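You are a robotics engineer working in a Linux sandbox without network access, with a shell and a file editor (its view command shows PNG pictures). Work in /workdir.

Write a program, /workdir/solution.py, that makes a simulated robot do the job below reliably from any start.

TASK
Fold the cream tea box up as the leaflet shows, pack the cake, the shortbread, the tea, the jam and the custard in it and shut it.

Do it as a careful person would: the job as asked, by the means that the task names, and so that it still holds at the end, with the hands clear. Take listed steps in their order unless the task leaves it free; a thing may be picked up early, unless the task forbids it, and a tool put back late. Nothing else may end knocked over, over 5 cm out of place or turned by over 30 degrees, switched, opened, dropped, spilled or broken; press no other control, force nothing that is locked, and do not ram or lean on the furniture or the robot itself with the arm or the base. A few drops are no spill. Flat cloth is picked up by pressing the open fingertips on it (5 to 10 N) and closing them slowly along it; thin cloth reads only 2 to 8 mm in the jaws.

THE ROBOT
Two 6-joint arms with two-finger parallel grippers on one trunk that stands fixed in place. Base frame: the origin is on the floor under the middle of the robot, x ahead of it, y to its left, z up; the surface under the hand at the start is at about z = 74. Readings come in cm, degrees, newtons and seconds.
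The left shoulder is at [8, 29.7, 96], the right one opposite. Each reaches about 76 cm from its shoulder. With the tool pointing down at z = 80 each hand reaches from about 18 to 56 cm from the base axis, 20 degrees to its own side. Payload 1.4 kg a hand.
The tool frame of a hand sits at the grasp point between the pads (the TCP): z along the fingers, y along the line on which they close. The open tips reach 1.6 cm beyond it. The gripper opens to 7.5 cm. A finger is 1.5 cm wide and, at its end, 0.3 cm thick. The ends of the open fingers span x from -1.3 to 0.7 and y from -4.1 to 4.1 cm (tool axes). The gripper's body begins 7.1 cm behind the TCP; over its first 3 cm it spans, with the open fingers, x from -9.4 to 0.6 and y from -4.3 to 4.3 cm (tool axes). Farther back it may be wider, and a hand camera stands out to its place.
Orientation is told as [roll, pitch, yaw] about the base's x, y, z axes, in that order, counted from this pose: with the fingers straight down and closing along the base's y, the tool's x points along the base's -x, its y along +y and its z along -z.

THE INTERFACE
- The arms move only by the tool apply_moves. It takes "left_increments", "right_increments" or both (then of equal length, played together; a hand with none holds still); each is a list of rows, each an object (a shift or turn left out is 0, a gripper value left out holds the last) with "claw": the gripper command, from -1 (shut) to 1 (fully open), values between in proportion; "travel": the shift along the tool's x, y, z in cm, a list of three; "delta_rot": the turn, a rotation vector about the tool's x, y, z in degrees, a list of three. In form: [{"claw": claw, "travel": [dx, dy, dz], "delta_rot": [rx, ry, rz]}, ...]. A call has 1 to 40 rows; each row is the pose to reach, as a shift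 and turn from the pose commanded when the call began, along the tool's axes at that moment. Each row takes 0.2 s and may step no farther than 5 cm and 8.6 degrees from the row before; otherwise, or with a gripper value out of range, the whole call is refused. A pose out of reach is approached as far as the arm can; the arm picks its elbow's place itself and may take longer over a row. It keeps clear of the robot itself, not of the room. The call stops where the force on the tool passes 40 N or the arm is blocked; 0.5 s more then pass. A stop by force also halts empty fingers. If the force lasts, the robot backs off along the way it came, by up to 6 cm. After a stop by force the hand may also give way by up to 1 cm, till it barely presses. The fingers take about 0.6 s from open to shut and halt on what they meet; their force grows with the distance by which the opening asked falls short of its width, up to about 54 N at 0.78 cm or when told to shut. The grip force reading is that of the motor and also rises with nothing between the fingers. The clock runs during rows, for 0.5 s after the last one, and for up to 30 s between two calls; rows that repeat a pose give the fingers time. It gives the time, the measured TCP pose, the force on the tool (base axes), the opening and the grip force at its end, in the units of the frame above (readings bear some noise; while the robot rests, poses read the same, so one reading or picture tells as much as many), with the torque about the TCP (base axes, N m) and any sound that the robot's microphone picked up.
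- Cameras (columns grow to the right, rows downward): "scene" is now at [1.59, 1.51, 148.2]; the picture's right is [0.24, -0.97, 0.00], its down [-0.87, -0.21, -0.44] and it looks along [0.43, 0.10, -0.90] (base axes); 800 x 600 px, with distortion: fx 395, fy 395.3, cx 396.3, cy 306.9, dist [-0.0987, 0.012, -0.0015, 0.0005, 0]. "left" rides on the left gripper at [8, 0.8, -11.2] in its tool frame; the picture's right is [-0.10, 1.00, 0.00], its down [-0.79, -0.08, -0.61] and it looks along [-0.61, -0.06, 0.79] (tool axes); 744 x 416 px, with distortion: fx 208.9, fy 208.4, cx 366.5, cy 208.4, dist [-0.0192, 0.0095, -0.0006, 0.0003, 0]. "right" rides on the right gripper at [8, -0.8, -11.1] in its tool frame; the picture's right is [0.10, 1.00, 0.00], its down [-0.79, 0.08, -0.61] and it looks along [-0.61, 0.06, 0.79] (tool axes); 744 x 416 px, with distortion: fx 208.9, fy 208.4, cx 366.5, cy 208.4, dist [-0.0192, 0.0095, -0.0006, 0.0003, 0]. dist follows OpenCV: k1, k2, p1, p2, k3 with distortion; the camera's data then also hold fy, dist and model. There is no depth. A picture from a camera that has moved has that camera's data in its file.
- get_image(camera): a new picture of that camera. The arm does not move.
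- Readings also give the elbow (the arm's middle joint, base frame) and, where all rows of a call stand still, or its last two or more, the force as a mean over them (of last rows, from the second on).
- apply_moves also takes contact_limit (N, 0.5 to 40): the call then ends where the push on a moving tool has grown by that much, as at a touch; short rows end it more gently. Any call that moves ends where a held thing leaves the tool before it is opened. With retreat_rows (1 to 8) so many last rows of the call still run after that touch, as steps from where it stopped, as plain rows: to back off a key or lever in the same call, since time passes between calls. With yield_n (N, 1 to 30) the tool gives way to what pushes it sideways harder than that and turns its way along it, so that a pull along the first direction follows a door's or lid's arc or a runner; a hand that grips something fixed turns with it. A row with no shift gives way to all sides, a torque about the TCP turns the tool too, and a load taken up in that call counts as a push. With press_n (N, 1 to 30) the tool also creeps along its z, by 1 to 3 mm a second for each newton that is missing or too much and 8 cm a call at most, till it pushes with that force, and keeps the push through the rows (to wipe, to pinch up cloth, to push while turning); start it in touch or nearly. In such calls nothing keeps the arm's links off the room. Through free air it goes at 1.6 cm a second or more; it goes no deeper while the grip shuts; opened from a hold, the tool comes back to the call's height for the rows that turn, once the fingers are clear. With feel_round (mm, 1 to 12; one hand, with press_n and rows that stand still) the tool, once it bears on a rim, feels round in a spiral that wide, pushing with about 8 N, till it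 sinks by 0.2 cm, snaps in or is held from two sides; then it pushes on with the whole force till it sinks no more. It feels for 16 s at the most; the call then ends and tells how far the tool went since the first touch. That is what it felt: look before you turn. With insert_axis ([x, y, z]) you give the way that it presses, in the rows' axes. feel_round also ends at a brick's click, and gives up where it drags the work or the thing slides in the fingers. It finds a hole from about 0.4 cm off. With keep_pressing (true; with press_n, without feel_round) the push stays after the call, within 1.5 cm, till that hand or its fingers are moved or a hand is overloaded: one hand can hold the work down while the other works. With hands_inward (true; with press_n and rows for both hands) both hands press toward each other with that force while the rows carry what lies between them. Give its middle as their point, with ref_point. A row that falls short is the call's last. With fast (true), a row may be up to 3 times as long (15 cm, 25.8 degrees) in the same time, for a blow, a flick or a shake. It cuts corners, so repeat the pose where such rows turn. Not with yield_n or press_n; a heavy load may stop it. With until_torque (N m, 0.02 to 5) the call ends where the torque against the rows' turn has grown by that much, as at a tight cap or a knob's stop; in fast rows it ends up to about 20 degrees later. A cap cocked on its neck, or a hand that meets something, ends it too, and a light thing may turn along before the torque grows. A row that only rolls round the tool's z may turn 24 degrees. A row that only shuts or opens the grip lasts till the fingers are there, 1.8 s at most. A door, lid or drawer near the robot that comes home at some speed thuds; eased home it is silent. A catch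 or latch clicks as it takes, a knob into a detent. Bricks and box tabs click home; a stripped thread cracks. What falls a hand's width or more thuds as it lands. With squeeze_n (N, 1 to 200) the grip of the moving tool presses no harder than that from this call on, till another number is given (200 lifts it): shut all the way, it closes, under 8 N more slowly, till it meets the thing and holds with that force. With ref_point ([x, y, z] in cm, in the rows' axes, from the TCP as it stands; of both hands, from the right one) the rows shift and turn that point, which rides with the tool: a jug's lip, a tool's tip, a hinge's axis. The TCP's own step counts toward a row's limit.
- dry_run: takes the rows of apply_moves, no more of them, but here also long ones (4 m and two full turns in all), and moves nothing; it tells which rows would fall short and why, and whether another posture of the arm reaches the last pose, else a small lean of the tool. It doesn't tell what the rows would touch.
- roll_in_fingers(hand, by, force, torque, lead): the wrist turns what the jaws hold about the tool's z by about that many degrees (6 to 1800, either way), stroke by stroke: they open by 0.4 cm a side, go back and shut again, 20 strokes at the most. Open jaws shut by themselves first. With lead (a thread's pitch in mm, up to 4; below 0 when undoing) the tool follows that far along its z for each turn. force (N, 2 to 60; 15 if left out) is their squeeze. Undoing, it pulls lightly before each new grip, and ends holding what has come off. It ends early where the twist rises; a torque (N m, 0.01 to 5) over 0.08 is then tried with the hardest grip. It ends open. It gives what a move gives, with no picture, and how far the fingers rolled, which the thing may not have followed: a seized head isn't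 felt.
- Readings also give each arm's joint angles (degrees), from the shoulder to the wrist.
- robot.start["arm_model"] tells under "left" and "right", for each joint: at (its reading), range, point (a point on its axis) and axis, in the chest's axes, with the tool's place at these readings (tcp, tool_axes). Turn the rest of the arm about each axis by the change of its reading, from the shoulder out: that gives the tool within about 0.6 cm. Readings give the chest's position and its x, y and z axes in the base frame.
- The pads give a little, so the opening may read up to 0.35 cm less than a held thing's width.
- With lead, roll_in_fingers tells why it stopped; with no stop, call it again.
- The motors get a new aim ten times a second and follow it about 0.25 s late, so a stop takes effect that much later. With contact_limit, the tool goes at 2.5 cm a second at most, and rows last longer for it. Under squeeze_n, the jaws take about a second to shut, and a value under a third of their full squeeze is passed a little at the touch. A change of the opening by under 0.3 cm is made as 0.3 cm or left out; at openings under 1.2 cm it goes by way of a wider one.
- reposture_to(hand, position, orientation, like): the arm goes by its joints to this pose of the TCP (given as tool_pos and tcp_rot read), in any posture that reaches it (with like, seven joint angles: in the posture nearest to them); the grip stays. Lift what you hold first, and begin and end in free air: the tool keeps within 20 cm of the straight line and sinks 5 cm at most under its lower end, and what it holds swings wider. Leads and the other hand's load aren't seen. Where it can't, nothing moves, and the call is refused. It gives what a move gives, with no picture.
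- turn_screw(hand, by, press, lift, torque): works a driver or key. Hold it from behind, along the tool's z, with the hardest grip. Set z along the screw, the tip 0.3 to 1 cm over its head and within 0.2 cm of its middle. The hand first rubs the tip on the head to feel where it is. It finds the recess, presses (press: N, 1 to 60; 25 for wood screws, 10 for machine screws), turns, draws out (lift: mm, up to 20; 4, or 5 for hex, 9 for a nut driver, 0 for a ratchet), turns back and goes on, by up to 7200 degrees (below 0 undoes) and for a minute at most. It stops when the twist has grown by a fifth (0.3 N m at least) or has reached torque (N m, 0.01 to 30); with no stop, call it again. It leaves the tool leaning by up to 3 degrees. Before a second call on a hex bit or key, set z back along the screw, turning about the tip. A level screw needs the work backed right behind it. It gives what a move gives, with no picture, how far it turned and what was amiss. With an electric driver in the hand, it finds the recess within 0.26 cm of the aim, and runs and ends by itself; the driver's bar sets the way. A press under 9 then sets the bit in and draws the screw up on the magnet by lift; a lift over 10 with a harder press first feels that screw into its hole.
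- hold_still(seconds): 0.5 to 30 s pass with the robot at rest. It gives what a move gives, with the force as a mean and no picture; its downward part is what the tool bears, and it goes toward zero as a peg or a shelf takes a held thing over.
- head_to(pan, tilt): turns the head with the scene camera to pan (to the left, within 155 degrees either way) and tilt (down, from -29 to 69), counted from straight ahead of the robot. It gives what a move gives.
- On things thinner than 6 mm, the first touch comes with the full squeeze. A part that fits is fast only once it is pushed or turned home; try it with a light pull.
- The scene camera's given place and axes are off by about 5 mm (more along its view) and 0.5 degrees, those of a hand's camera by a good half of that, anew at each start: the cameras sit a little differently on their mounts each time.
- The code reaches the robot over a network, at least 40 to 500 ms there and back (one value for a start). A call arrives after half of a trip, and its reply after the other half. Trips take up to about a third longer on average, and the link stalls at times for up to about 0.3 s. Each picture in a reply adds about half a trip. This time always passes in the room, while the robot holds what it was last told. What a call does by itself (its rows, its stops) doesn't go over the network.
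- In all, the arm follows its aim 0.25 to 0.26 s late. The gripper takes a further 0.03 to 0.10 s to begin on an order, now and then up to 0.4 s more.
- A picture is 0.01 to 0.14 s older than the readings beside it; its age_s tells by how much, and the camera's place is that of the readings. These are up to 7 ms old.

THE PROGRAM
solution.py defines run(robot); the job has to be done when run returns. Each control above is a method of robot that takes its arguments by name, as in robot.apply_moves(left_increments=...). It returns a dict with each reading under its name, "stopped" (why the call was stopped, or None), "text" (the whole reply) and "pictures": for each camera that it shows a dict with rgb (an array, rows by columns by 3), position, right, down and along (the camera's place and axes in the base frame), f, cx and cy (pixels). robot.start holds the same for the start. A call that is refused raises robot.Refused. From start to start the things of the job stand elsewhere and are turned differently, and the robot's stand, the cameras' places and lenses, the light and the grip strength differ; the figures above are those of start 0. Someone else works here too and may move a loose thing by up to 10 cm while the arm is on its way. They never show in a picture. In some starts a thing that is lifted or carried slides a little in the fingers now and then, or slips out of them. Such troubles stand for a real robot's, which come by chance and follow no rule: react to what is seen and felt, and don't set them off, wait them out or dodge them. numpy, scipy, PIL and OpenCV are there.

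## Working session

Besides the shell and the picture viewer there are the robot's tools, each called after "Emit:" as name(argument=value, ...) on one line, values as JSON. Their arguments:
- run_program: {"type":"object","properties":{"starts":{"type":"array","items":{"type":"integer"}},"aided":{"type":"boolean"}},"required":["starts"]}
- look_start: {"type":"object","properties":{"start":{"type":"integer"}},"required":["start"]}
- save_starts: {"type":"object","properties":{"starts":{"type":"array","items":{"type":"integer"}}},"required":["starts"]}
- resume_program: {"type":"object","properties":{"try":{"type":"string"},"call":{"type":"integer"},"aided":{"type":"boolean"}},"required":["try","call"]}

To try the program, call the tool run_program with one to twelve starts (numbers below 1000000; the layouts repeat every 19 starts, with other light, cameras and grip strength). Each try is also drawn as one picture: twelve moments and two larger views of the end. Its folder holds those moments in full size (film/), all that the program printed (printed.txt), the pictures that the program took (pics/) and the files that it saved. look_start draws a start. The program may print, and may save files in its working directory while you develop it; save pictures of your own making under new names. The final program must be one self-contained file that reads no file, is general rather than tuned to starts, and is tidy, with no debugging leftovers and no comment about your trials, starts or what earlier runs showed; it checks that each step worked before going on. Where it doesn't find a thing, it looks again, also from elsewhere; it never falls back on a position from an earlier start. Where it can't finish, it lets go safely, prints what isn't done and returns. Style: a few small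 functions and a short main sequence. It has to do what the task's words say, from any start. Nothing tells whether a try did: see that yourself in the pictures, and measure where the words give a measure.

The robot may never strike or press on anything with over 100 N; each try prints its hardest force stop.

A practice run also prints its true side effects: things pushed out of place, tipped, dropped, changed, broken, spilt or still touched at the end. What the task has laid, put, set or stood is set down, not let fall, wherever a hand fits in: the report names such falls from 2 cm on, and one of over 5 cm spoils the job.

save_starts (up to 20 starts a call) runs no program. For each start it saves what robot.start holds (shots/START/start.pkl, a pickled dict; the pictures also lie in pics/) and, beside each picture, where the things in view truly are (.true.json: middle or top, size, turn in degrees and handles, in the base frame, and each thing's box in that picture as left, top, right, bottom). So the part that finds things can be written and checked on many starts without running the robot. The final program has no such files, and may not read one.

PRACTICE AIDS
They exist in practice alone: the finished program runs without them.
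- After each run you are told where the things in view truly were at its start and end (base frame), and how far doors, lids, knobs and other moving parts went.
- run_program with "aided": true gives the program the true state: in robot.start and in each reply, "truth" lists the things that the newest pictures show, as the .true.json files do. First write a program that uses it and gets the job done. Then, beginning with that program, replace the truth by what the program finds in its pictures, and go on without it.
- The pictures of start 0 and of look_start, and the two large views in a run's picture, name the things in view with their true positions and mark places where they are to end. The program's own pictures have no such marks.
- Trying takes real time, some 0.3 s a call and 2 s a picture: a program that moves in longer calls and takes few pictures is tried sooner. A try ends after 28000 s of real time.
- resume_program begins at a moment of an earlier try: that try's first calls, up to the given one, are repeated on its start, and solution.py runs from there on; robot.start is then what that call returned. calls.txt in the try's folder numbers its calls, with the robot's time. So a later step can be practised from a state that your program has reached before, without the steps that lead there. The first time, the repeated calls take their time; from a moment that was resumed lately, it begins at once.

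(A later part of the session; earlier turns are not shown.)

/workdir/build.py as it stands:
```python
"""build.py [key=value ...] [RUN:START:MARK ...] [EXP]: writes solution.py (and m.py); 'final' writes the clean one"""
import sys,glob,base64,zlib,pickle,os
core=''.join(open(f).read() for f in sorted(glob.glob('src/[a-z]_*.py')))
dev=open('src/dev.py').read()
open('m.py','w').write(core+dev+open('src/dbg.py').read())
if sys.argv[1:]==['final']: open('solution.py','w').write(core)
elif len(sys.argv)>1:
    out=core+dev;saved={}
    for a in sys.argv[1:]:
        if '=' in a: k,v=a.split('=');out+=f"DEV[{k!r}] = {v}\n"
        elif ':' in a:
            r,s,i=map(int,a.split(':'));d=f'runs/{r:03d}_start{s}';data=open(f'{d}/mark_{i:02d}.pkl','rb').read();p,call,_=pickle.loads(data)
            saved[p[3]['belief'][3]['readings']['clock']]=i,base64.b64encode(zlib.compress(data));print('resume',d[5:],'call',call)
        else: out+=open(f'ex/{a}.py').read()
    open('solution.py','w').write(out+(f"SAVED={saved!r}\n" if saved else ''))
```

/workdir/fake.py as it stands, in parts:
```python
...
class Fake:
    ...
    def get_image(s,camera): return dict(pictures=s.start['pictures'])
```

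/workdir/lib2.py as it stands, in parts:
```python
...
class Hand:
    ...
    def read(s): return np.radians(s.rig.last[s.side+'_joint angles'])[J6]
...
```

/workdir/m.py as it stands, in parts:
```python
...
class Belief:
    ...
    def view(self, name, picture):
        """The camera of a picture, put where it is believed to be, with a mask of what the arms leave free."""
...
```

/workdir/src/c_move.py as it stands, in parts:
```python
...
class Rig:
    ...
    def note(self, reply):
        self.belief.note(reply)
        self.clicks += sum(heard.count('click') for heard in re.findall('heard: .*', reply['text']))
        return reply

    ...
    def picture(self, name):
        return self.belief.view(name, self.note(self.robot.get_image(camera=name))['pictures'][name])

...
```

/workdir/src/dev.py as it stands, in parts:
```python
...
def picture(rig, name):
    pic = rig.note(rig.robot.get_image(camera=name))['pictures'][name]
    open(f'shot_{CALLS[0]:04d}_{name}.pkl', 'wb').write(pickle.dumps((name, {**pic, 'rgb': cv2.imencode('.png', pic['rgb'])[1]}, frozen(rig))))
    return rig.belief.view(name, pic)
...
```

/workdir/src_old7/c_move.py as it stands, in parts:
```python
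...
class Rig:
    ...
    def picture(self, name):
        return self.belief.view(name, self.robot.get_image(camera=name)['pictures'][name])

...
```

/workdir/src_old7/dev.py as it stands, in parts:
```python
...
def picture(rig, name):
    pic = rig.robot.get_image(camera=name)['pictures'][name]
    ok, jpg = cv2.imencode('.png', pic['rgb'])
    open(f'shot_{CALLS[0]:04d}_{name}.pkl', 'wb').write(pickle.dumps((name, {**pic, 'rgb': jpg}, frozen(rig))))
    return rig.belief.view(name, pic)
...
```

```bash
cd /workdir && cat src/d_prep.py
```

```text
# ---------------------------------------------------------------- looking and getting ready

PARK = {'left': Way(np.array([25, 45, 98]), frame(DOWN, -X_AXIS)),
        'right': Way(np.array([22, -48, 98]), frame(DOWN, -X_AXIS))}
FOLDING_PLACE, PACKING_PLACE = np.array([37, -11, 0]), np.array([37, -1, 0])


def park(rig, *hands):
    for hand in hands:
        rig.go(hand, PARK[hand.side]._replace(opening=hand.opening), 18)


def leaning(hand, point, camera=None, opening=0):
    """A waypoint with the fingers as nearly upright as the arm's reach allows, and the camera toward a given side."""
    return hand.leaned(Way(point, frame(DOWN, -hand.outward(point) if camera is None else camera), opening))


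def let_go(rig):
    """Opens any pinch and lifts both hands off the work."""
    for hand in rig.hands:
        try:
            hand.opening = float(hand.reading('opening'))
            way = hand.aimed()._replace(opening=min(hand.opening + 1.5, OPEN))
            rig.move(hand, [way, hand.raised(way, 12)], 1.5, squeeze_n=200)
        except Stopped as why:
            print(f'The {hand.side} hand was held up on its way out: {why}')


def persist(rig, task, act, check, tries=5):
    """Acts until a check finds the task done."""
    for _ in range(tries):
        try:
            act()
        except Stopped as why:
            print(f'Stopped while trying to {task}: {why}')
            let_go(rig)
        if check():
            return
    raise GiveUp(f'could not {task}')


def look(rig, hand, names=(), guesses=()):
    """Measures the box anew with the head's and a hand's camera. The named creases may have moved far."""
    belief = rig.belief
    belief.loosen(Belief.POSE, [0.5, 0.5, 0.025])
    belief.loosen(Belief.ANGLES, np.where(np.abs(belief.x[Belief.ANGLES]) > 0.1, 0.05, 0.01))
    cameras = [rig.picture('scene'), rig.picture(hand.side)]
    return belief.scan(cameras, names, guesses) if names else (belief.fit(cameras), 0)


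def find_box(rig):
    """Finds the flat blank with the head camera, turning the head if need be."""
    park(rig, *rig.hands)
    for pan, tilt in ((3, 62), (-15, 62), (3, 50), (20, 62)):
        rig.note(rig.robot.head_to(pan=pan, tilt=tilt))
        camera = rig.picture('scene')
        pose, match = find_blank(camera)
        if match > 0.3:
            rig.belief.relocate(pose)
            if rig.belief.fit([camera]) > 0.4:
                return
    raise GiveUp('could not find the box')


def calibrate(rig, hand, views):
    """Learns an arm's errors from pictures of the flat blank. A view is an offset from the box and a heading."""
    for *offset, heading in views:
        point = rig.spot(0, 0) + offset
        rig.go(hand, leaning(hand, point, spin(Z_AXIS, heading) @ -hand.outward(point), OPEN), offset[2])
        camera = rig.picture(hand.side)
        rig.belief.fit([camera])
        rig.belief.fit_fingertips(camera)


def press(rig, hand, way, newtons, height=9):
    """Sets the fingertips on the card and leaves them pressing."""
    rig.reach(hand, way.shifted(1.2 * Z_AXIS), height)
    rig.move(hand, [way] + [way.pressing(newtons * k) for k in (0.25, 0.5, 0.75, 1)], 1, 2)


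def feel(rig, hand, x, y):
    """Learns how high the fingertips truly are by touching the flat blank."""
    press(rig, hand, leaning(hand, rig.spot(x, y, CARD)), 10, 5)
    rig.belief.fit_touch(hand.side, TABLE + CARD - 0.12)
    rig.rise(hand, 5)


def drag(rig, hand, goal):
    """Slides the box to a place and turn (x, y, radians), with both open fingertips pressed on its floor."""
    belief = rig.belief
    start = belief.x[Belief.POSE].copy()
    grip = leaning(hand, rig.spot(0, -1, CARD), -belief.box()[1][:, 1], OPEN)
    press(rig, hand, grip, 16)
    point, tool = hand.where(), belief.arm(hand.side)[1]
    aim, centre = start, np.r_[start[:2], TABLE]
    for _ in range(2):
        step = goal - belief.x[Belief.POSE]
        if np.abs(step * [1, 1, 20]).max() < 0.5:
            break
        force = 16 * DOWN + 7 * np.r_[step[:2], 0] / np.linalg.norm(step * [1, 1, 10])
        ways = []
        for pose in np.linspace(aim, aim + step, 5):
            swing = turn(Z_AXIS * (pose[2] - start[2]))
            ways.append(grip._replace(point=np.r_[pose[:2], TABLE] + swing @ (grip.point - centre),
                                      axes=swing @ grip.axes, force=force))
        rig.move(hand, ways, 1.2)
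        turned = rotvec_of(belief.arm(hand.side)[1] @ tool.T)[2]
        belief.x[Belief.POSE] = *(hand.where() + turn(Z_AXIS * turned) @ (centre - point))[:2], start[2] + turned
        aim = aim + step
    rig.move(hand, [hand.aimed()._replace(point=hand.where()).pressing(10)])
    rig.rise(hand, 9)
    belief.loosen(Belief.POSE, [0.7, 0.7, 0.05])


def slide_box(rig, goal):
    """Brings the box to where both hands can work on it."""
    def there():
        return np.abs((rig.belief.x[Belief.POSE] - goal) * [1, 0.7, 17]).max() < 0.9

    if not there():
        park(rig, rig.left)
        persist(rig, 'slide the box into place', lambda: drag(rig, rig.right, goal),
                lambda: look(rig, rig.right) and there())


# ---------------------------------------------------------------- moving treats

GRASP_HEIGHT = 0.5
CLEAR_OF_BOX, UPRIGHT_REACH = 18.5, 46
HAND_POINTS = np.vstack([part + k * (np.roll(part, shift, 0) - part)
                         for part in hand_shape(OPEN) for shift in (1, 2, 4) for k in (0, 0.33, 0.67)])


def seek(rig, treat, camera=None):
    """Finds a treat with the head camera, else with the left hand's from above several places."""
    hand = rig.left
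    if camera is None:
        park(rig, hand)
    pose = find_treat(camera or rig.picture('scene'), treat)
    for place in ((30, 28), (44, 28), (44, 12), (30, 12), (36, -2)):
        if pose is None:
            rig.go(hand, leaning(hand, np.r_[place, TABLE + 18], None, OPEN), 18)
            pose = find_treat(rig.picture(hand.side), treat)
    if pose is None:
        raise GiveUp(f'could not find the {treat.name}')
    rig.treats[treat] = pose


def room_for(rig, way, treat):
    """How far the open hand at a waypoint stays from the table and from the other treats."""
    points = HAND_POINTS @ way.axes.T + way.tcp() - TABLE * Z_AXIS
    room = [points[HAND_POINTS[:, 2] < 0, 2].min() - 0.5]
    for other, pose in rig.treats.items():
        if other != treat:
            local = (points - [*pose[:2], 0]) @ turn(Z_AXIS * pose[2])
            room.append(np.linalg.norm(np.maximum(np.abs(local) - np.multiply(other.size, [0.5, 0.5, 1]), 0), axis=1).min())
    return min(room)


def grasp(rig, hand, treat):
    """The most upright and least crowded waypoint at which the open fingers straddle a treat."""
    pose, choices = rig.treats[treat], []
    point = np.r_[pose[:2], TABLE + GRASP_HEIGHT]
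    out = hand.outward(point)
    for heading in range(0, 360, 15 if treat.is_round() else 180):
        along, across = (turn(Z_AXIS * pose[2]) @ spin(Z_AXIS, heading)).T[:2]
        if along @ out > -0.35:
            for pitch, roll in itertools.product(np.radians(range(0, 52, 3)), np.radians(range(0, 21, 3))):
                fingers = DOWN + np.tan(pitch) * along + np.tan(roll) * across * np.sign(across @ out)
                way = Way(point + 0.8 * (pitch + 2 * roll) * Z_AXIS, frame(fingers, -along), OPEN)
                crowding = max(0, 1.5 - room_for(rig, way, treat))
                choices.append((pitch + 2.5 * roll + crowding - 0.1 * along @ out, way))
    for _, way in sorted(choices, key=lambda choice: choice[0]):
        if hand.solve(way.shifted(1.5 * out)) is not None:
            return way
    raise Stopped(f'the {treat.name} is out of reach')


def holds(hand, treat):
    return abs(hand.reading('opening') - treat.size[1]) < 0.7


def pick(rig, hand, treat):
    """Looks at a treat from just above and closes on it. Returns the waypoint that it hangs from."""
    for _ in range(4):
        expected = rig.treats[treat]
        rig.reach(hand, grasp(rig, hand, treat).shifted(3.8 * Z_AXIS), 8)
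        seen = find_treat(rig.picture(hand.side), treat)
        if seen is None:
            seek(rig, treat)
            continue
        rig.treats[treat] = seen
        if np.linalg.norm((seen - expected)[:2]) < 2.5:
            way = grasp(rig, hand, treat)
            rig.trace(hand, [way.shifted(k * Z_AXIS) for k in (3, 1.5, 0)], 1)
            hand.opening = 0
            rig.move(hand, [way._replace(opening=0)], rest=8, squeeze_n=3.5)
            along = unit(way.axes[:, 0] * [1, 1, 0])
            offset = along * (along @ (way.point - hand.where())) - (hand.where()[2] - TABLE) * Z_AXIS
            return way._replace(opening=0, on=TIP + way.axes.T @ offset)
    raise Stopped(f'the {treat.name} is not where it was seen')


def put(rig, hand, treat, way, height):
    """Carries a treat over at a height and sets it down. False if it got away before that."""
    for step in (lambda: rig.rise(hand, height), lambda: rig.reach(hand, way.shifted((height - 1) * Z_AXIS), height),
                 lambda: rig.trace(hand, [way.shifted(k * Z_AXIS) for k in (2.5, 0.8, -0.1)], 1)):
        step()
        if not holds(hand, treat):
            return False
    hand.opening = float(hand.reading('opening'))
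    way = way._replace(opening=hand.opening + 0.9)
    rig.move(hand, [way], rest=3)
    rig.move(hand, [way.shifted(3 * Z_AXIS), hand.raised(way, height)], 1.5, squeeze_n=200)
    return True


def table_room(camera):
    """For each cell of a 1 cm grid, how far it lies inside the table's edge."""
    wood = table_map(camera, likeness(camera, (-0.1, -0.18, -1), (0.12, 0.25, 1)), 1, 0) > 0.5
    wood = cv2.morphologyEx(wood.astype(np.uint8), cv2.MORPH_OPEN, np.ones((3, 3)))
    table = max(cv2.findContours(wood, cv2.RETR_EXTERNAL, cv2.CHAIN_APPROX_SIMPLE)[0], key=cv2.contourArea)
    return cv2.distanceTransform(cv2.fillConvexPoly(0 * wood, cv2.convexHull(table), 1), cv2.DIST_L2, 5)


def is_handy(rig, places, margin=0):
    """Whether treats at these places are clear of the work on the box, and in reach of the upright left hand."""
    reach = np.linalg.norm(places - rig.left.chain.points[0, :2], axis=-1)
    return (places[..., 1] > CLEAR_OF_BOX + margin) & (reach < UPRIGHT_REACH - margin)


def set_aside(rig, treat, room):
    """Moves a treat to a handy place on the table, well apart from the others. A leaning hand needs a far one."""
    hand = rig.left
    way = pick(rig, hand, treat)
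    places = table_grid(1, 0)
    places = places[(room > 4.5) & (places[..., 0] > 27) & is_handy(rig, places[..., :2], 1.5)]
    others = np.array([pose[:2] for other, pose in rig.treats.items() if other != treat])
    apart = np.linalg.norm(places[:, None, :2] - others, axis=2).min(1)
    merit = 20 * np.minimum(apart, 9) + places[:, 0] * np.sign(way.axes[2, 2] + 0.95) - np.abs(places[:, 1] - 30)
    for place in places[np.argsort(-merit)]:
        swing = frame(DOWN, -hand.outward(place)) @ frame(DOWN, way.axes[:, 0]).T
        goal = way._replace(point=place, axes=swing @ way.axes)
        if all(hand.solve(goal.shifted(k * Z_AXIS)) is not None for k in (0, 5)):
            return put(rig, hand, treat, goal, 4.5)
    put(rig, hand, treat, way._replace(point=np.r_[rig.treats[treat][:2], TABLE]), 4.5)


def clear_the_way(rig):
    """Finds the treats, and sets aside those that are in the way of the work or too far off to be packed."""
    park(rig, rig.left)
    camera = rig.picture('scene')
    for treat in TREATS:
        seek(rig, treat, camera)
    room, shoulder = table_room(camera), rig.left.chain.points[0, :2]
    for treat in sorted(TREATS, key=lambda treat: np.linalg.norm(rig.treats[treat][:2] - shoulder)):
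        if not is_handy(rig, rig.treats[treat][:2]):
            persist(rig, f'set the {treat.name} aside', lambda: set_aside(rig, treat, room),
                    lambda: seek(rig, treat) or is_handy(rig, rig.treats[treat][:2]))


def get_ready(rig):
    """Finds the blank, learns the arms' errors, makes room and slides the blank to where both hands reach it."""
    find_box(rig)
    calibrate(rig, rig.right, [(0, -6, 12, 0), (0, -10, 6, 60), (0, -12, 6, -60), (0, 0, 5, 0)])
    park(rig, rig.right)
    calibrate(rig, rig.left, [(0, 18, 12, 0), (-2, 16, 6, 60), (0, 14, 6, -50)])
    clear_the_way(rig)
    slide_box(rig, FOLDING_PLACE)
    calibrate(rig, rig.right, [(6, -4, 4, 0), (-3, 4, 4, 70), (2, -14, 5, 70), (-3, -22, 5, -70)])
    for x, y in ((0, -20), (0, -3)):
        feel(rig, rig.right, x, y)
    park(rig, rig.right)
    calibrate(rig, rig.left, [(5, 12, 5, -70), (-4, 8, 5, 70), (-4, 4, 4, 0)])
    feel(rig, rig.left, 0, 11)
    look(rig, rig.left)
```

```bash
cd /workdir && cat src/e_fold.py src/f_pack.py src/g_main.py src/dbg.py
```

```text
# ---------------------------------------------------------------- folding

def hold(rig, hand, x, y, roll, newtons=20):
    """Pins the card to the table, unless the hand is doing that there already."""
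    point, axes = rig.spot(x, y, CARD), rig.belief.box()[1]
    if not hand.torque.any() or np.linalg.norm((hand.where() - point)[:2]) > 1:
        other, side = (rig.right, -1) if hand is rig.left else (rig.left, 1)
        if side * (other.where() - point)[1] < 20:
            rig.go(other, leaning(other, rig.spot(-2, y + 24 * side, 12), -X_AXIS, other.opening), 12)
        way = leaning(hand, point, -axes[:, 0])
        press(rig, hand, way._replace(axes=spin(axes[:, 0], roll) @ way.axes), newtons)


class Crease:
    """A level crease of a panel, with waypoints in the plane across it: out from the crease, and up."""

    def __init__(self, rig, name, along=0):
        _, point, out, outline = BLANK.PANELS[name]
        axes, lengthwise = rig.belief.box()[1], np.abs([out[1], out[0], 0])
        self.length = ((np.array(outline) - point) @ out).max() - 0.3 * (name == 'inner')
        self.origin = rig.spot(*point, CARD / 2) + along * axes @ lengthwise
        self.out, self.camera = axes @ [*out, 0], -axes @ lengthwise
        self.outer = np.sign(frame(DOWN, self.camera)[:, 1] @ self.out)

    def way(self, place, gap, finger, roll=0, force=(0, 0)):
        """Puts a fingertip (1 the outer, -1 the inner) at a place, with the hand rolled inward by so many radians."""
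        axes = frame(self.out * np.sin(roll) + DOWN * np.cos(roll), self.camera)
        return Way(self.origin + place[0] * self.out + place[1] * Z_AXIS, axes, gap,
                   np.array([0, self.outer * finger * gap / 2, 1.6]), force[0] * self.out + force[1] * Z_AXIS)

    def span(self, inner, outer, force=(0, 0)):
        """Puts both fingertips at their places."""
        gap = np.subtract(outer, inner)
        return self.way(inner, np.hypot(*gap), -1, np.arctan2(gap[1], gap[0]), force)


def polar(radius, degrees):
    return radius * np.array([np.cos(np.radians(degrees)), np.sin(np.radians(degrees))])


def pry(rig, hand, crease, start):
    """Bends a flat panel up: one finger presses behind the crease, the other catches the edge, and the hand rolls."""
    edge = polar(crease.length, start)
    back, bite = min(2.2, 6.85 - edge[0]), min(0.9, edge[1] + 0.2)

    def stance(degrees, opening=0):
        span = polar(crease.length, degrees) + [back - 0.2, 0]
        gap, roll = np.sqrt(span @ span - bite ** 2), np.arctan2(span[1], span[0]) - np.arcsin(bite / np.hypot(*span))
        return crease.way((0.2 - back, CARD / 2), max(gap, opening), -1, roll, (0, -20))._replace(opening=opening)

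    astride, pinch = crease.way((OPEN / 4 - back, CARD / 2), OPEN, -0.5, -0.03), stance(start)
    press(rig, hand, astride, 20, 7)
    rig.move(hand, [pinch._replace(opening=2 * abs(pinch.on[1]) - 0.35)], 1, 2, squeeze_n=200)
    hand.opening = 0
    rig.move(hand, [stance(degrees) for degrees in np.linspace(start + 2, 54, 10)], 1.5, squeeze_n=12)
    hand.opening = float(hand.reading('opening'))
    rig.move(hand, [stance(54, OPEN), astride.pressing(20)], 1.5, squeeze_n=200)
    rig.rise(hand, 8)


def crease_over(rig, hand, crease, start, end, seconds):
    """Pushes a raised panel over with the outer finger, first by its edge, then by its face, and holds it there."""
    edge, radius = polar(crease.length, start), crease.length - 1.4
    low = np.clip(edge[1] - 1.8, 0.2, radius)

    def face(degrees, off=0.2, push=4):
        return crease.way(polar(radius, degrees) + polar(off, degrees - 90), 3, 1, force=polar(push, degrees + 90))

    rig.reach(hand, crease.way(edge + [1.2, 1], OPEN, 1), 7)
    rig.trace(hand, [crease.way((edge[0] + 1.2, low), OPEN, 1)])
    ways = [crease.way((edge[0], low), OPEN, 1, force=(push, 0)) for push in (0, -4)]
    for degrees in np.arange(start + 8, 75, 8):
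        out, up = polar(crease.length, degrees)
        ways.append(crease.way((out, min(low + up - edge[1], radius)), 5, 1, force=(-4, 2)))
    rig.move(hand, ways, 0.7)
    rig.trace(hand, [face(degrees, push=3) for degrees in (90, 100, min(end, 110))], 1)
    rig.trace(hand, [face(degrees) for degrees in np.linspace(122, end, 6) if end > 122])
    rig.wait(seconds)
    rig.move(hand, [face(degrees, 0.4, 0) for degrees in np.linspace(end, 92, 5)]
             + [crease.way((1.5, up), 3, 1) for up in (radius + 1, 8)])


def fold_panel(rig, name, along, holder, end, seconds, need):
    """Creases a flat panel with the right hand till it stays up at an angle, while the left one holds the card."""
    def act():
        hold(rig, rig.left, *holder)
        crease, angle = Crease(rig, name, along), max(rig.belief.angle(name), 0)
        if angle < 11:
            pry(rig, rig.right, crease, angle)
        else:
            crease_over(rig, rig.right, crease, max(angle, 15), end, seconds)

    persist(rig, f'fold the {name}', act,
            lambda: look(rig, rig.right, [name], range(0, 115, 4)) and rig.belief.angle(name) > need, 8)


def swing_ear(rig, hand, s, t, end):
    """Swings an ear in with the outer finger, then pinches it against its side. s and t are the signs of its X and Y."""
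    box = rig.belief.box()[1]
    axes = frame(DOWN * np.cos(0.58) - t * box[:, 1] * np.sin(0.58), t * box[:, 1])
    outer = np.sign(axes[:, 1] @ box[:, 0]) * s

    def way(inward, ahead, gap, finger, z=1.6, force=(0, 0)):
        """Puts a finger's leading edge so far inward of the ear's crease, and ahead of it along the unfolded ear."""
        return Way(rig.spot(s * (9.65 - inward), t * (7.82 + ahead), z), axes, gap,
                   np.array([-0.6, outer * finger * gap / 2, 1.6]), box @ [-s * force[0], t * force[1], 0])

    def arc(degrees, radius, finger):
        ahead, inward = polar(radius, degrees) + polar(1, degrees - 90) * [0.5, 0.15]
        gap = 4 if finger > 0 else inward + np.interp(degrees, (120, 135), (3.3, 0.25))
        return way(inward, ahead, gap, finger, force=polar(1, -degrees))

    rig.reach(hand, way(-2.6, 4.7, 5, 1, 6.5), 8)
    rig.trace(hand, [way(-2.6, 4.7, 5, 1)])
    rig.trace(hand, [arc(degrees, 4.7, 1) for degrees in (0, 15, 30, 45, 60, 75, 90, 100, 110)], 3)
    rig.move(hand, [arc(75, 4.7, 1), arc(50, 4.9, 1), way(3, 6, 4, 1), way(1.8, 6, 5.1, -1)])
    for group in ((40, 70, 90), (105, 120), (135, (135 + end) / 2, end)):
        rig.trace(hand, [arc(degrees, np.interp(degrees, (70, 135), (2.8, 4.2)), -1) for degrees in group], 3)
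    rig.wait(2)
    rig.move(hand, [arc(degrees, 4.2, -1).pressing(0) for degrees in (145, 130, 110, 90, 65)] + [way(3.8, 3.5, 7, -1, 8)])


def fold_ears(rig, hand, helper, holder, end):
    """Folds in the two ears at the front or the back end."""
    for s, side in ((1, 'left'), (-1, 'right')):
        name = f'{side} {end} ear'

        def act():
            hold(rig, helper, *holder)
            swing_ear(rig, hand, s, 1 if end == 'front' else -1, 155)

        persist(rig, f'fold the {name}', act,
                lambda: look(rig, hand, [name], range(-10, 125, 5)) and rig.belief.angle(name) > 65)


def scoop_front(rig, hand):
    """Scoops the front up with the outer finger and bends it over the ears."""
    crease = Crease(rig, 'front')
    rig.reach(hand, crease.way((12.3, 2), OPEN, 1, -0.7), 8)
    rig.trace(hand, [crease.way(place, OPEN, 1, -0.7) for place in ((12.3, 0.25), (11.9, -0.4))], 1)
    rig.move(hand, [crease.way((9.2, -0.4), OPEN, 1, -0.7)], 1)
    rig.move(hand, [crease.way(polar(9, degrees), OPEN - degrees / 29, 1, degrees / 290 - 0.7)
                    for degrees in (10, 20, 30, 45, 60, 75, 85)], 1.5)
    arc = [crease.way(polar(4.1, degrees) + [0.8, 5.4], 4.5, 1, -0.4) for degrees in (115, 135, 155, 175)]
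    rig.trace(hand, arc)
    rig.wait(3)
    rig.move(hand, arc[::-1] + [crease.way(place, 4.5, 1, -0.4) for place in ((4, 9), (6, 12))])


def roll_front(rig, hand):
    """Rolls the inner wall over the ears with the inner finger, and pinches it till its tabs are over their slots."""
    crease, belief = Crease(rig, 'front'), rig.belief

    def way(front, curl, off=0.2, gap=6, radius=4.0):
        place = (polar(5.31, front) + polar(0.67, front + min(0.7 * curl, 85))
                 + polar(radius, front + curl) + polar(off, front + curl - 90))
        return crease.way(place, gap or np.interp(curl, (110, 145), (1.2, 0.4)) - place[0], -1)

    start = np.array([belief.angle('front'), belief.angle('top') + belief.angle('inner')])
    over = np.array([max(start[0], 84), max(start[1] + 10, 100)])
    rig.reach(hand, way(*start, 2.5).shifted(Z_AXIS), 12)
    rig.trace(hand, [way(*angles) for angles in np.linspace(start, over, 6)], 1)
    rig.trace(hand, [way(88, curl, gap=None) for curl in np.linspace(over[1] + 10, 155, 4)], 1, squeeze_n=10)
    hand.opening = 0
    for height, squeeze in ((0.9, 8), (0.7, 14), (0.7, 22)):
        rig.move(hand, [crease.way((-0.35, height), 0, 0)], 1, 6, squeeze_n=squeeze)
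    hand.opening = float(hand.reading('opening'))
    rig.move(hand, [crease.way((-0.35, up), 4, 0) for up in (0.9, 8)], 1.5, squeeze_n=200)


def seat_tabs(rig, hand):
    """Presses the front wall's top down, so that the tabs go right home."""
    way = leaning(hand, rig.spot(0, 7.7, 5.6), -rig.belief.box()[1][:, 1], 1.5)
    rig.reach(hand, way.shifted(1.2 * Z_AXIS))
    for newtons in (3, 12, 20, 26):
        rig.move(hand, [way.pressing(newtons)], 1, 3)
    rig.rise(hand, 12)


FRONT = ['front', 'top', 'inner']
FRONT_SHAPES = [(0, top, 0) for top in range(0, 40, 4)] + [
    (front, min(0.7 * curl, 88), curl - min(0.7 * curl, 88)) for front in range(20, 91, 10) for curl in range(30, 181, 15)]


def fold_front(rig, holder):
    """Raises the front wall and rolls it over the ears till its tabs click."""
    belief, clicks = rig.belief, rig.clicks

    def act():
        if belief.angle('top') + belief.angle('inner') > 160:
            park(rig, rig.left)
            return seat_tabs(rig, rig.right)
        hold(rig, rig.right, *holder)
        (scoop_front if belief.angle('front') < 30 else roll_front)(rig, rig.left)

    def check():
        look(rig, rig.left if rig.right.torque.any() else rig.right, FRONT, FRONT_SHAPES)
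        return not rig.right.torque.any() and rig.clicks > clicks and belief.angle('front') > 80

    persist(rig, 'lock the front wall', act, check, 9)
    for name in FRONT + ['left side', 'right side', 'left front ear', 'right front ear']:
        belief.expect(name, 90, 0.5)


def lift_front_edge(rig, holder):
    """Pries the front's free edge off the table, so that a finger will get under it."""
    def act():
        hold(rig, rig.right, *holder)
        pry(rig, rig.left, Crease(rig, 'inner', -2.3), max(rig.belief.angle('top'), 0))

    persist(rig, 'lift the front edge', act,
            lambda: look(rig, rig.left, ['top'], range(0, 40, 3)) and rig.belief.angle('top') > 9)


def fold_tray(rig):
    """The leaflet's steps 2 to 5: sides up, ears in, front wall up and rolled over."""
    at_front, at_back = (-2.5, 11, -20), (-2.5, -6.8, 30)
    for name in ('left side', 'right side'):
        fold_panel(rig, name, -4.5, at_front, 160, 30, 72)
    fold_ears(rig, rig.right, rig.left, at_front, 'back')
    clear_the_way(rig)
    lift_front_edge(rig, at_back)
    fold_ears(rig, rig.left, rig.right, at_back, 'front')
    fold_front(rig, at_back)


def lid_point(back, lid, reach, off=0):
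    """In the back crease's plane: the point so far along the lid, and so far off its outer face."""
    return polar(5.31, back) + polar(reach, back + lid) + polar(off + CARD / 2, back + lid - 90)


def lift_lid(rig, hand):
    """Takes the flap and creases the back wall with it, so that the lid stays clear of the table."""
    hold(rig, rig.left, -2.5, 0, -20)
    crease = Crease(rig, 'back')

    def way(back, gap, depth=2.6):
        slope = min(back - 36, 35)
        return crease.way(lid_point(back, 0, 15.3, -CARD / 2) + polar(depth, slope + 90), gap, 0, np.radians(slope))

    start = max(rig.belief.angle('back'), 0)
    rig.reach(hand, way(start, 4, 6), 8)
    rig.trace(hand, [way(start, 4)])
    rig.move(hand, [way(start, 0)], rest=4, squeeze_n=8)
    rig.move(hand, [way(back, 0) for back in np.linspace(start, 64, 9)])
    rig.move(hand, [way(back, 0) for back in (55, 45, 35, 25, 18)] + [way(18, 3), way(18, 3, 7)], squeeze_n=200)


def crease_lid(rig):
    """Creases the flap, the wings and the back wall while the lid can still be pressed on the table."""
    clear_the_way(rig)
    slide_box(rig, PACKING_PLACE)
    fold_panel(rig, 'flap', -2, (-2.5, -4.5, -25), 110, 0, 40)
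    for name in ('left wing', 'right wing'):
        fold_panel(rig, name, -24.3, (-2.1, -9.3, -22, 28), 172, 15, 87)
    persist(rig, 'raise the back wall', lambda: lift_lid(rig, rig.right),
            lambda: look(rig, rig.right, ['back'], range(0, 40, 2)) and rig.belief.angle('back') > 11)


# ---------------------------------------------------------------- packing and shutting

def pack_treat(rig, treat):
    hand = rig.left
    way = pick(rig, hand, treat)
    swing = frame(DOWN, -rig.belief.box()[1][:, 0]) @ frame(DOWN, way.axes[:, 0]).T
    if put(rig, hand, treat, way._replace(point=rig.spot(*treat.berth, CARD), axes=swing @ way.axes), 7.5):
        del rig.treats[treat]


def pack(rig):
    slide_box(rig, PACKING_PLACE)
    park(rig, rig.right)
    clear_the_way(rig)
    look(rig, rig.left)
    for treat in TREATS:
        persist(rig, f'pack the {treat.name}', lambda: pack_treat(rig, treat),
                lambda: treat not in rig.treats or seek(rig, treat))
    look(rig, rig.left)


def swing_lid(rig, hand, helper):
    """Scoops the lid up and over till its wings catch behind the ears. The other hand keeps the box from sliding."""
    front, back = Crease(rig, 'front'), Crease(rig, 'back')

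    def way(wall, lid, off=0.3):
        roll = np.interp(wall + lid, (40, 100, 160), (-0.9, -0.7, -0.65))
        return back.way(lid_point(wall, lid, np.interp(wall + lid, (40, 100), (12, 7.5)), off), 0, 0, roll)

    rig.go(helper, front.way((2.5, 3.5), 0, 0, -0.7), 9)
    rig.settle(helper, front.way((0.6, 3.5), 0, 0, -0.7))
    rig.go(hand, back.way((23.5, 1.2), 0, 0, -0.9), 16)
    rig.move(hand, [back.way((18.5, 1.2), 0, 0, -0.9), way(15, 0, 3), way(30, 3, 2.5), way(45, 5, 1.2),
                    way(60, 8), way(75, 11), way(88, 15)])
    rig.trace(hand, [way(89, 30), way(89, 45)])
    rig.trace(hand, [way(89, 56), way(89, 64), way(89, 68, 0.1)], 1)


def tuck_flap(rig, hand, helper):
    """Cups the lid's corner, bends the flap in behind the front wall and presses the lid home."""
    front, back = Crease(rig, 'front'), Crease(rig, 'back')

    def cup(lid, flap, off=0, newtons=0):
        corner = lid_point(89, lid, 15.3, -CARD / 2) * [-1, 1] - [16.3, 0]
        top = corner + polar(-2, 91 - lid) + polar(CARD / 2 + off, 181 - lid)
        face = corner + polar(2.7, 91 - lid - flap) + polar(CARD / 2 + off, 181 - lid - flap)
        return front.span(top, face, (-newtons, 0))

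    rig.move(hand, [front.way((5, 4), 0, 0, -0.7), front.way((6, 12), 2, 0, -0.5), cup(64, 55, 2)])
    rig.settle(hand, cup(68, 55, 1.5))
    rig.trace(hand, [cup(69, 55)], 1, 1)
    rig.move(helper, [helper.aimed().shifted(1.5 * Z_AXIS), back.way((2.5, 7), 0, 0, -0.5), back.way((1.5, 4), 0, 0, -0.5)])
    rig.settle(helper, back.way((1.5, 4), 0, 0, -0.5))
    rig.trace(helper, [back.way((-0.3, 4.2), 0, 0, -0.5, (-2, 0))], 1, 1)
    rig.trace(hand, [cup(*angles, newtons=2) for angles in
                     ((68, 75), (68, 95), (68, 108), (68, 118), (75, 116), (81, 112))], 1, 1)
    rig.trace(hand, [front.span(top, face, (0, -2)) for top, face in
                     (((-3.8, 7.0), (-1.4, 5.5)), ((-3.9, 6.2), (-0.7, 5.5)), ((-3.9, 5.7), (1.0, 5.5)),
                      ((-3.5, 5.3), (1.4, 4.6)))], 1, 1)
    rig.rise(hand, 12)
    rig.move(helper, [back.way((3, 8), 0, 0, -0.5)])


LID = ['back', 'lid']
LID_SHAPES = [(back, lid) for back in range(20, 91, 10) for lid in range(0, 91, 10)]


def shut(rig):
    """The leaflet's steps 6 to 8: back wall up, wings and flap in, lid shut."""
    def act():
        swing_lid(rig, rig.right, rig.left)
        tuck_flap(rig, rig.left, rig.right)

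    def check():
        park(rig, rig.right)
        look(rig, rig.left, LID, LID_SHAPES)
        return rig.belief.angle('back') + rig.belief.angle('lid') > 174

    persist(rig, 'shut the lid', act, check, 4)


# ---------------------------------------------------------------- the job

def run(robot):
    rig = Rig(robot)
    steps = [get_ready, fold_tray, crease_lid, pack, shut]
    try:
        while steps:
            steps[0](rig)
            steps.pop(0)
        park(rig, *rig.hands)
        print('The box is folded, packed and shut.')
    except (GiveUp, Stopped, robot.Refused) as why:
        let_go(rig)
        print(f'Gave up: {why}. Not done:', ', '.join(step.__name__.replace('_', ' ') for step in steps))
import pickle,json,time
from PIL import Image
np.set_printoptions(suppress=True,precision=2,linewidth=170)
def overlay(b,cam,zoom=1,crop=None):
    b.seat(cam);e=Edges(cam,b.placed(),np.ones(15,bool));im=(cam.rgb*(0.75+.25*cam.free[...,None])).astype(np.uint8)
    im=cv2.resize(im,None,fx=zoom,fy=zoom,interpolation=cv2.INTER_CUBIC)
    if len(e.kind):
        f,t=e.search(np.full(len(e.kind),3.))
        for uv,k,ff,tt in zip(e.uv,e.kind,f,t):
            c=[(0,255,0),(0,120,255),(255,0,255)][k] if tt>.1 and abs(ff)<1.5 else (255,0,0)
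            cv2.circle(im,tuple(np.round((uv+.5)*zoom-.5).astype(int)),1,c,-1)
    return im
```

```bash
cd /workdir && python3 - <<'E'
import re
s=open('src/c_move.py').read()
s=s.replace("self.belief.view(name, self.note(self.robot.get_image(camera=name))['pictures'][name])","self.belief.view(name, self.robot.get_image(camera=name)['pictures'][name])")
open('src/c_move.py','w').write(s)
s=open('src/dev.py').read()
s=s.replace("rig.note(rig.robot.get_image(camera=name))['pictures'][name]","rig.robot.get_image(camera=name)['pictures'][name]")
open('src/dev.py','w').write(s)
E
python3 build.py cheat=1 && ls runs | tail -5; cat ov.py
```

```text
062_start5
063_start10
063_start4
063_start5
063_start9
"""ov.py RUN cols zoom [calls...]: refit saved shots and draw overlays"""
from m import *
import sys,glob
d=glob.glob(f'runs/{int(sys.argv[1]):03d}_*')[0];cols=int(sys.argv[2]);z=float(sys.argv[3]);want=[int(a) for a in sys.argv[4:]]
tiles=[]
for f in sorted(glob.glob(d+'/shot_*.pkl')):
    if want and int(f.split('_')[-2]) not in want: continue
    rig,name,pic=load_shot(f);cam=rig.belief.view(name,pic);q=rig.belief.fit([cam]);im=overlay(rig.belief,cam)
    if name=='scene': im=im[92:508,28:772].copy()
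    cv2.putText(im,f.split('/')[-1][5:-4]+f' {q:.2f}',(5,20),0,.6,(255,255,0),2);tiles.append(cv2.resize(im,None,fx=z,fy=z,interpolation=cv2.INTER_AREA));state(rig,f[-18:])
while len(tiles)%cols: tiles.append(tiles[0]*0)
Image.fromarray(np.vstack([np.hstack(tiles[i:i+cols]) for i in range(0,len(tiles),cols)])).save('v/a.png')
```

Emit:
run_program(starts=[9], aided=true)

```text
start 9: the program ran to its end; ended at 723 s after 422 calls; force stops 0; side effects: none; picture: runs/064_start9/film.png
truly, at the start (base frame, cm): cream tea box middle [39.3, -10.7, 74.1], turned 177.0 degrees; cake middle [24.3, 31.7, 75.2], turned 40.0 degrees; cream tea box inside top [39.3, -10.8, 74.3], turned 177.0 degrees; shortbread middle [30.7, 14.3, 75.0], turned -126.0 degrees; tea middle [47.9, 35.7, 74.9], turned -82.0 degrees; jam middle [53.3, 17.2, 75.0], turned -121.0 degrees; custard middle [43.6, 19.3, 75.2], turned 138.0 degrees; cream tea box right front ear middle [27.6, 0.7, 74.1], turned to -0.0 degrees (shut 90.0, open 0.0); cream tea box right side middle [27.0, -10.0, 74.1], turned to 0.0 degrees (shut 90.0, open 0.0); cream tea box front wall middle [39.9, 0.1, 74.1], turned to -0.0 degrees (shut 90.0, open 0.0); cream tea box wall top middle [40.1, 3.1, 74.1], turned to -0.0 degrees (shut 90.0, open 0.0); cream tea box right back ear middle [26.4, -20.7, 74.1], turned to 0.0 degrees (shut 90.0, open 0.0); cream tea box inner wall middle [40.2, 6.1, 74.1], turned to -0.0 degrees (shut 90.0, open 0.0); cream tea box back wall middle [38.7, -21.5, 74.1], turned to -0.0 degrees (shut 90.0, open 0.0); cream tea box left front ear middle [52.2, -0.6, 74.1], turned to -0.0 degrees (shut 90.0, open 0.0); cream tea box left side middle [51.6, -11.4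, 74.1], turned to 0.0 degrees (shut 90.0, open 0.0)
truly, at the end (base frame, cm): cream tea box middle [36.9, -9.9, 74.2], turned 179.0 degrees; cake middle [24.3, 31.7, 75.2], turned 40.0 degrees; cream tea box inside top [36.9, -10.1, 74.3], turned 179.0 degrees; shortbread middle [34.0, 29.2, 75.0], turned 179.0 degrees; tea middle [47.9, 35.7, 74.9], turned -82.0 degrees; jam middle [28.2, 21.4, 75.0], turned 173.0 degrees; custard middle [43.6, 19.3, 75.2], turned 138.0 degrees; cream tea box inner wall middle [37.2, 1.9, 79.1], turned to 69.0 degrees (shut 90.0, open 0.0); cream tea box wall top middle [37.2, 3.2, 76.7], turned to 30.5 degrees (shut 90.0, open 0.0); cream tea box right back ear middle [29.8, -17.8, 77.0], turned to 86.2 degrees (shut 90.0, open 0.0); cream tea box front wall middle [37.1, 0.6, 75.3], turned to 25.1 degrees (shut 90.0, open 0.0); cream tea box left back ear middle [43.7, -18.2, 77.1], turned to 85.1 degrees (shut 90.0, open 0.0); cream tea box back wall middle [36.6, -20.8, 74.2], turned to 0.0 degrees (shut 90.0, open 0.0); cream tea box left front ear middle [44.1, -2.0, 77.1], turned to 84.9 degrees (shut 90.0, open 0.0); cream tea box right front ear middle [30.2, -1.5, 77.0], turned to 82.1 degrees (shut 90.0, open 0.0); cream tea box right side middle [27.1, -9.7, 76.8], turned to 86.9 degrees (shut 90.0, open 0.0)
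truly, parts that move: cream tea box right front ear turns from 90 (shut) to 0 (open) degrees: -0 at the start, -24.2 to 147.4 on the way, 82.1 at the end; cream tea box right side turns from 90 (shut) to 0 (open) degrees: 0 at the start, 0 to 146.4 on the way, 86.9 at the end; cream tea box front wall turns from 90 (shut) to 0 (open) degrees: -0 at the start, -0.1 to 91.8 on the way, 25.1 at the end; cream tea box wall top turns from 90 (shut) to 0 (open) degrees: -0 at the start, -0 to 59.1 on the way, 30.5 at the end; cream tea box right back ear turns from 90 (shut) to 0 (open) degrees: 0 at the start, -24.5 to 152.9 on the way, 86.2 at the end; cream tea box inner wall turns from 90 (shut) to 0 (open) degrees: -0 at the start, -0.8 to 120.3 on the way, 69 at the end; cream tea box back wall turns from 90 (shut) to 0 (open) degrees: -0 at the start, -1.6 to 9.9 on the way, 0 at the end; cream tea box left front ear turns from 90 (shut) to 0 (open) degrees: -0 at the start, -9.3 to 152.2 on the way, 84.9 at the end
Gave up: could not lock the front wall. Not done: fold tray, crease lid, pack, shut
```

```bash
cd /workdir && cat runs/064_start9/steps.log
```

```text
#1 find_box c0 t0
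#5 clear_the_way c23 t42
#5 set the shortbread aside c25 t46
#5 set the jam aside c44 t74
#6 slide_box c64 t109
#6 slide the box into place c65 t111
 look 76 0.99 0 [37.5 -11. -2.] err [0.5 0.5 0.9]
 look 85 0.99 0 [37.5 -11. -2.] err [0.5 0.5 1.]
 look 94 0.99 0 [37.5 -11. -2.] err [0.4 0.5 1.]
 look 104 0.99 0 [37.4 -11. -2.] err [0.5 0.5 1.]
 look 114 0.99 0 [37.4 -11.1 -2.] err [0.5 0.6 1.]
 look 145 0.96 0 [37.4 -11.1 -2.] err [0.6 0.8 1.3]
#14 fold the left side c145 t226
 look 160 0.89 50 [37.4 -11.1 -2.] err [0.5 0.8 1.1] LS:14/13
 look 174 0.79 51 [37.1 -11.1 -3.] err [0.6 0.8 1.3] LS:84/85
#15 fold the right side c174 t300
 look 184 0.81 44 [37.1 -11.1 -3.] err [0.7 0.8 1.3] RS:16/16
 look 200 0.69 37 [37.4 -11.1 -2.] err [0.6 0.9 1.4] RS:87/71 RFE:-11/2 RBE:-11/0
#16 fold the left back ear c200 t366
 look 215 0.79 13 [37.4 -11.1 -2.] err [0.6 0.9 1.4] LBE:86/5
#17 fold the right back ear c215 t389
 look 228 0.72 4.6 [37.4 -11.1 -2.] err [0.6 0.9 1.5] RBE:87/3
#18 clear_the_way c228 t411
#19 lift the front edge c230 t417
 look 243 0.87 32 [37.2 -10.7 -2.] err [0.6 0.9 1.4] top:5/4
 look 253 0.88 33 [37.2 -10.7 -2.] err [0.6 1. 1.3] top:7/7
 look 264 0.89 33 [37.2 -10.5 -2.] err [0.6 0.9 1.3] top:8/8
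 look 272 0.86 34 [37.2 -10.5 -2.] err [0.6 1. 1.3] top:8/11
#20 fold the left front ear c272 t486
 look 285 0.74 13 [37.1 -10.3 -1.] err [0.5 1. 0.9] LFE:85/1 RS:83/72
#21 fold the right front ear c285 t509
 look 298 0.71 10 [37.1 -10.3 -1.] err [0.5 1.1 0.9] RFE:82/10
#22 lock the front wall c298 t530
 look 309 0.8 28 [37. -10.2 -1.] err [0.5 0.9 1.] front:51/50 top:26/26 inner:4/7
 look 326 0.7 8.1 [37. -10.3 -1.] err [0.7 1. 0.6] front:86/91 top:36/10 inner:103/7 back:10/-1 RS:88/72
 look 347 0.76 46 [37. -10. -1.] err [0.5 1.3 0.8] front:14/20 top:30/58 inner:69/31
 look 360 0.85 62 [37. -9.9 -1.] err [0.5 1. 0.9] front:18/15 top:30/54 inner:69/24
 look 372 0.84 1.1e+02 [37. -9.9 -1.] err [0.5 1. 0.9] front:23/19 top:30/54 inner:69/21
 look 383 0.86 1.1e+02 [36.9 -9.9 -1.] err [0.5 1. 0.9] front:24/20 top:30/53 inner:69/20
 look 394 0.85 1e+02 [36.9 -9.9 -1.] err [0.5 1. 0.9] front:25/21 top:30/53 inner:69/20
 look 408 0.84 1.1e+02 [36.9 -9.8 -1.] err [0.5 0.9 0.9] front:25/22 top:30/53 inner:69/19
 look 420 0.87 1.1e+02 [36.9 -9.8 -1.] err [0.5 1. 0.9] front:25/21 top:30/53 inner:69/20
>> Gave up: could not lock the front wall. Not done: fold tray, crease lid, pack, shut
end 422 t722 real 848 cpu 35 [36.9 -9.9 -1.] err [0.5 1.1 0.9]
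```

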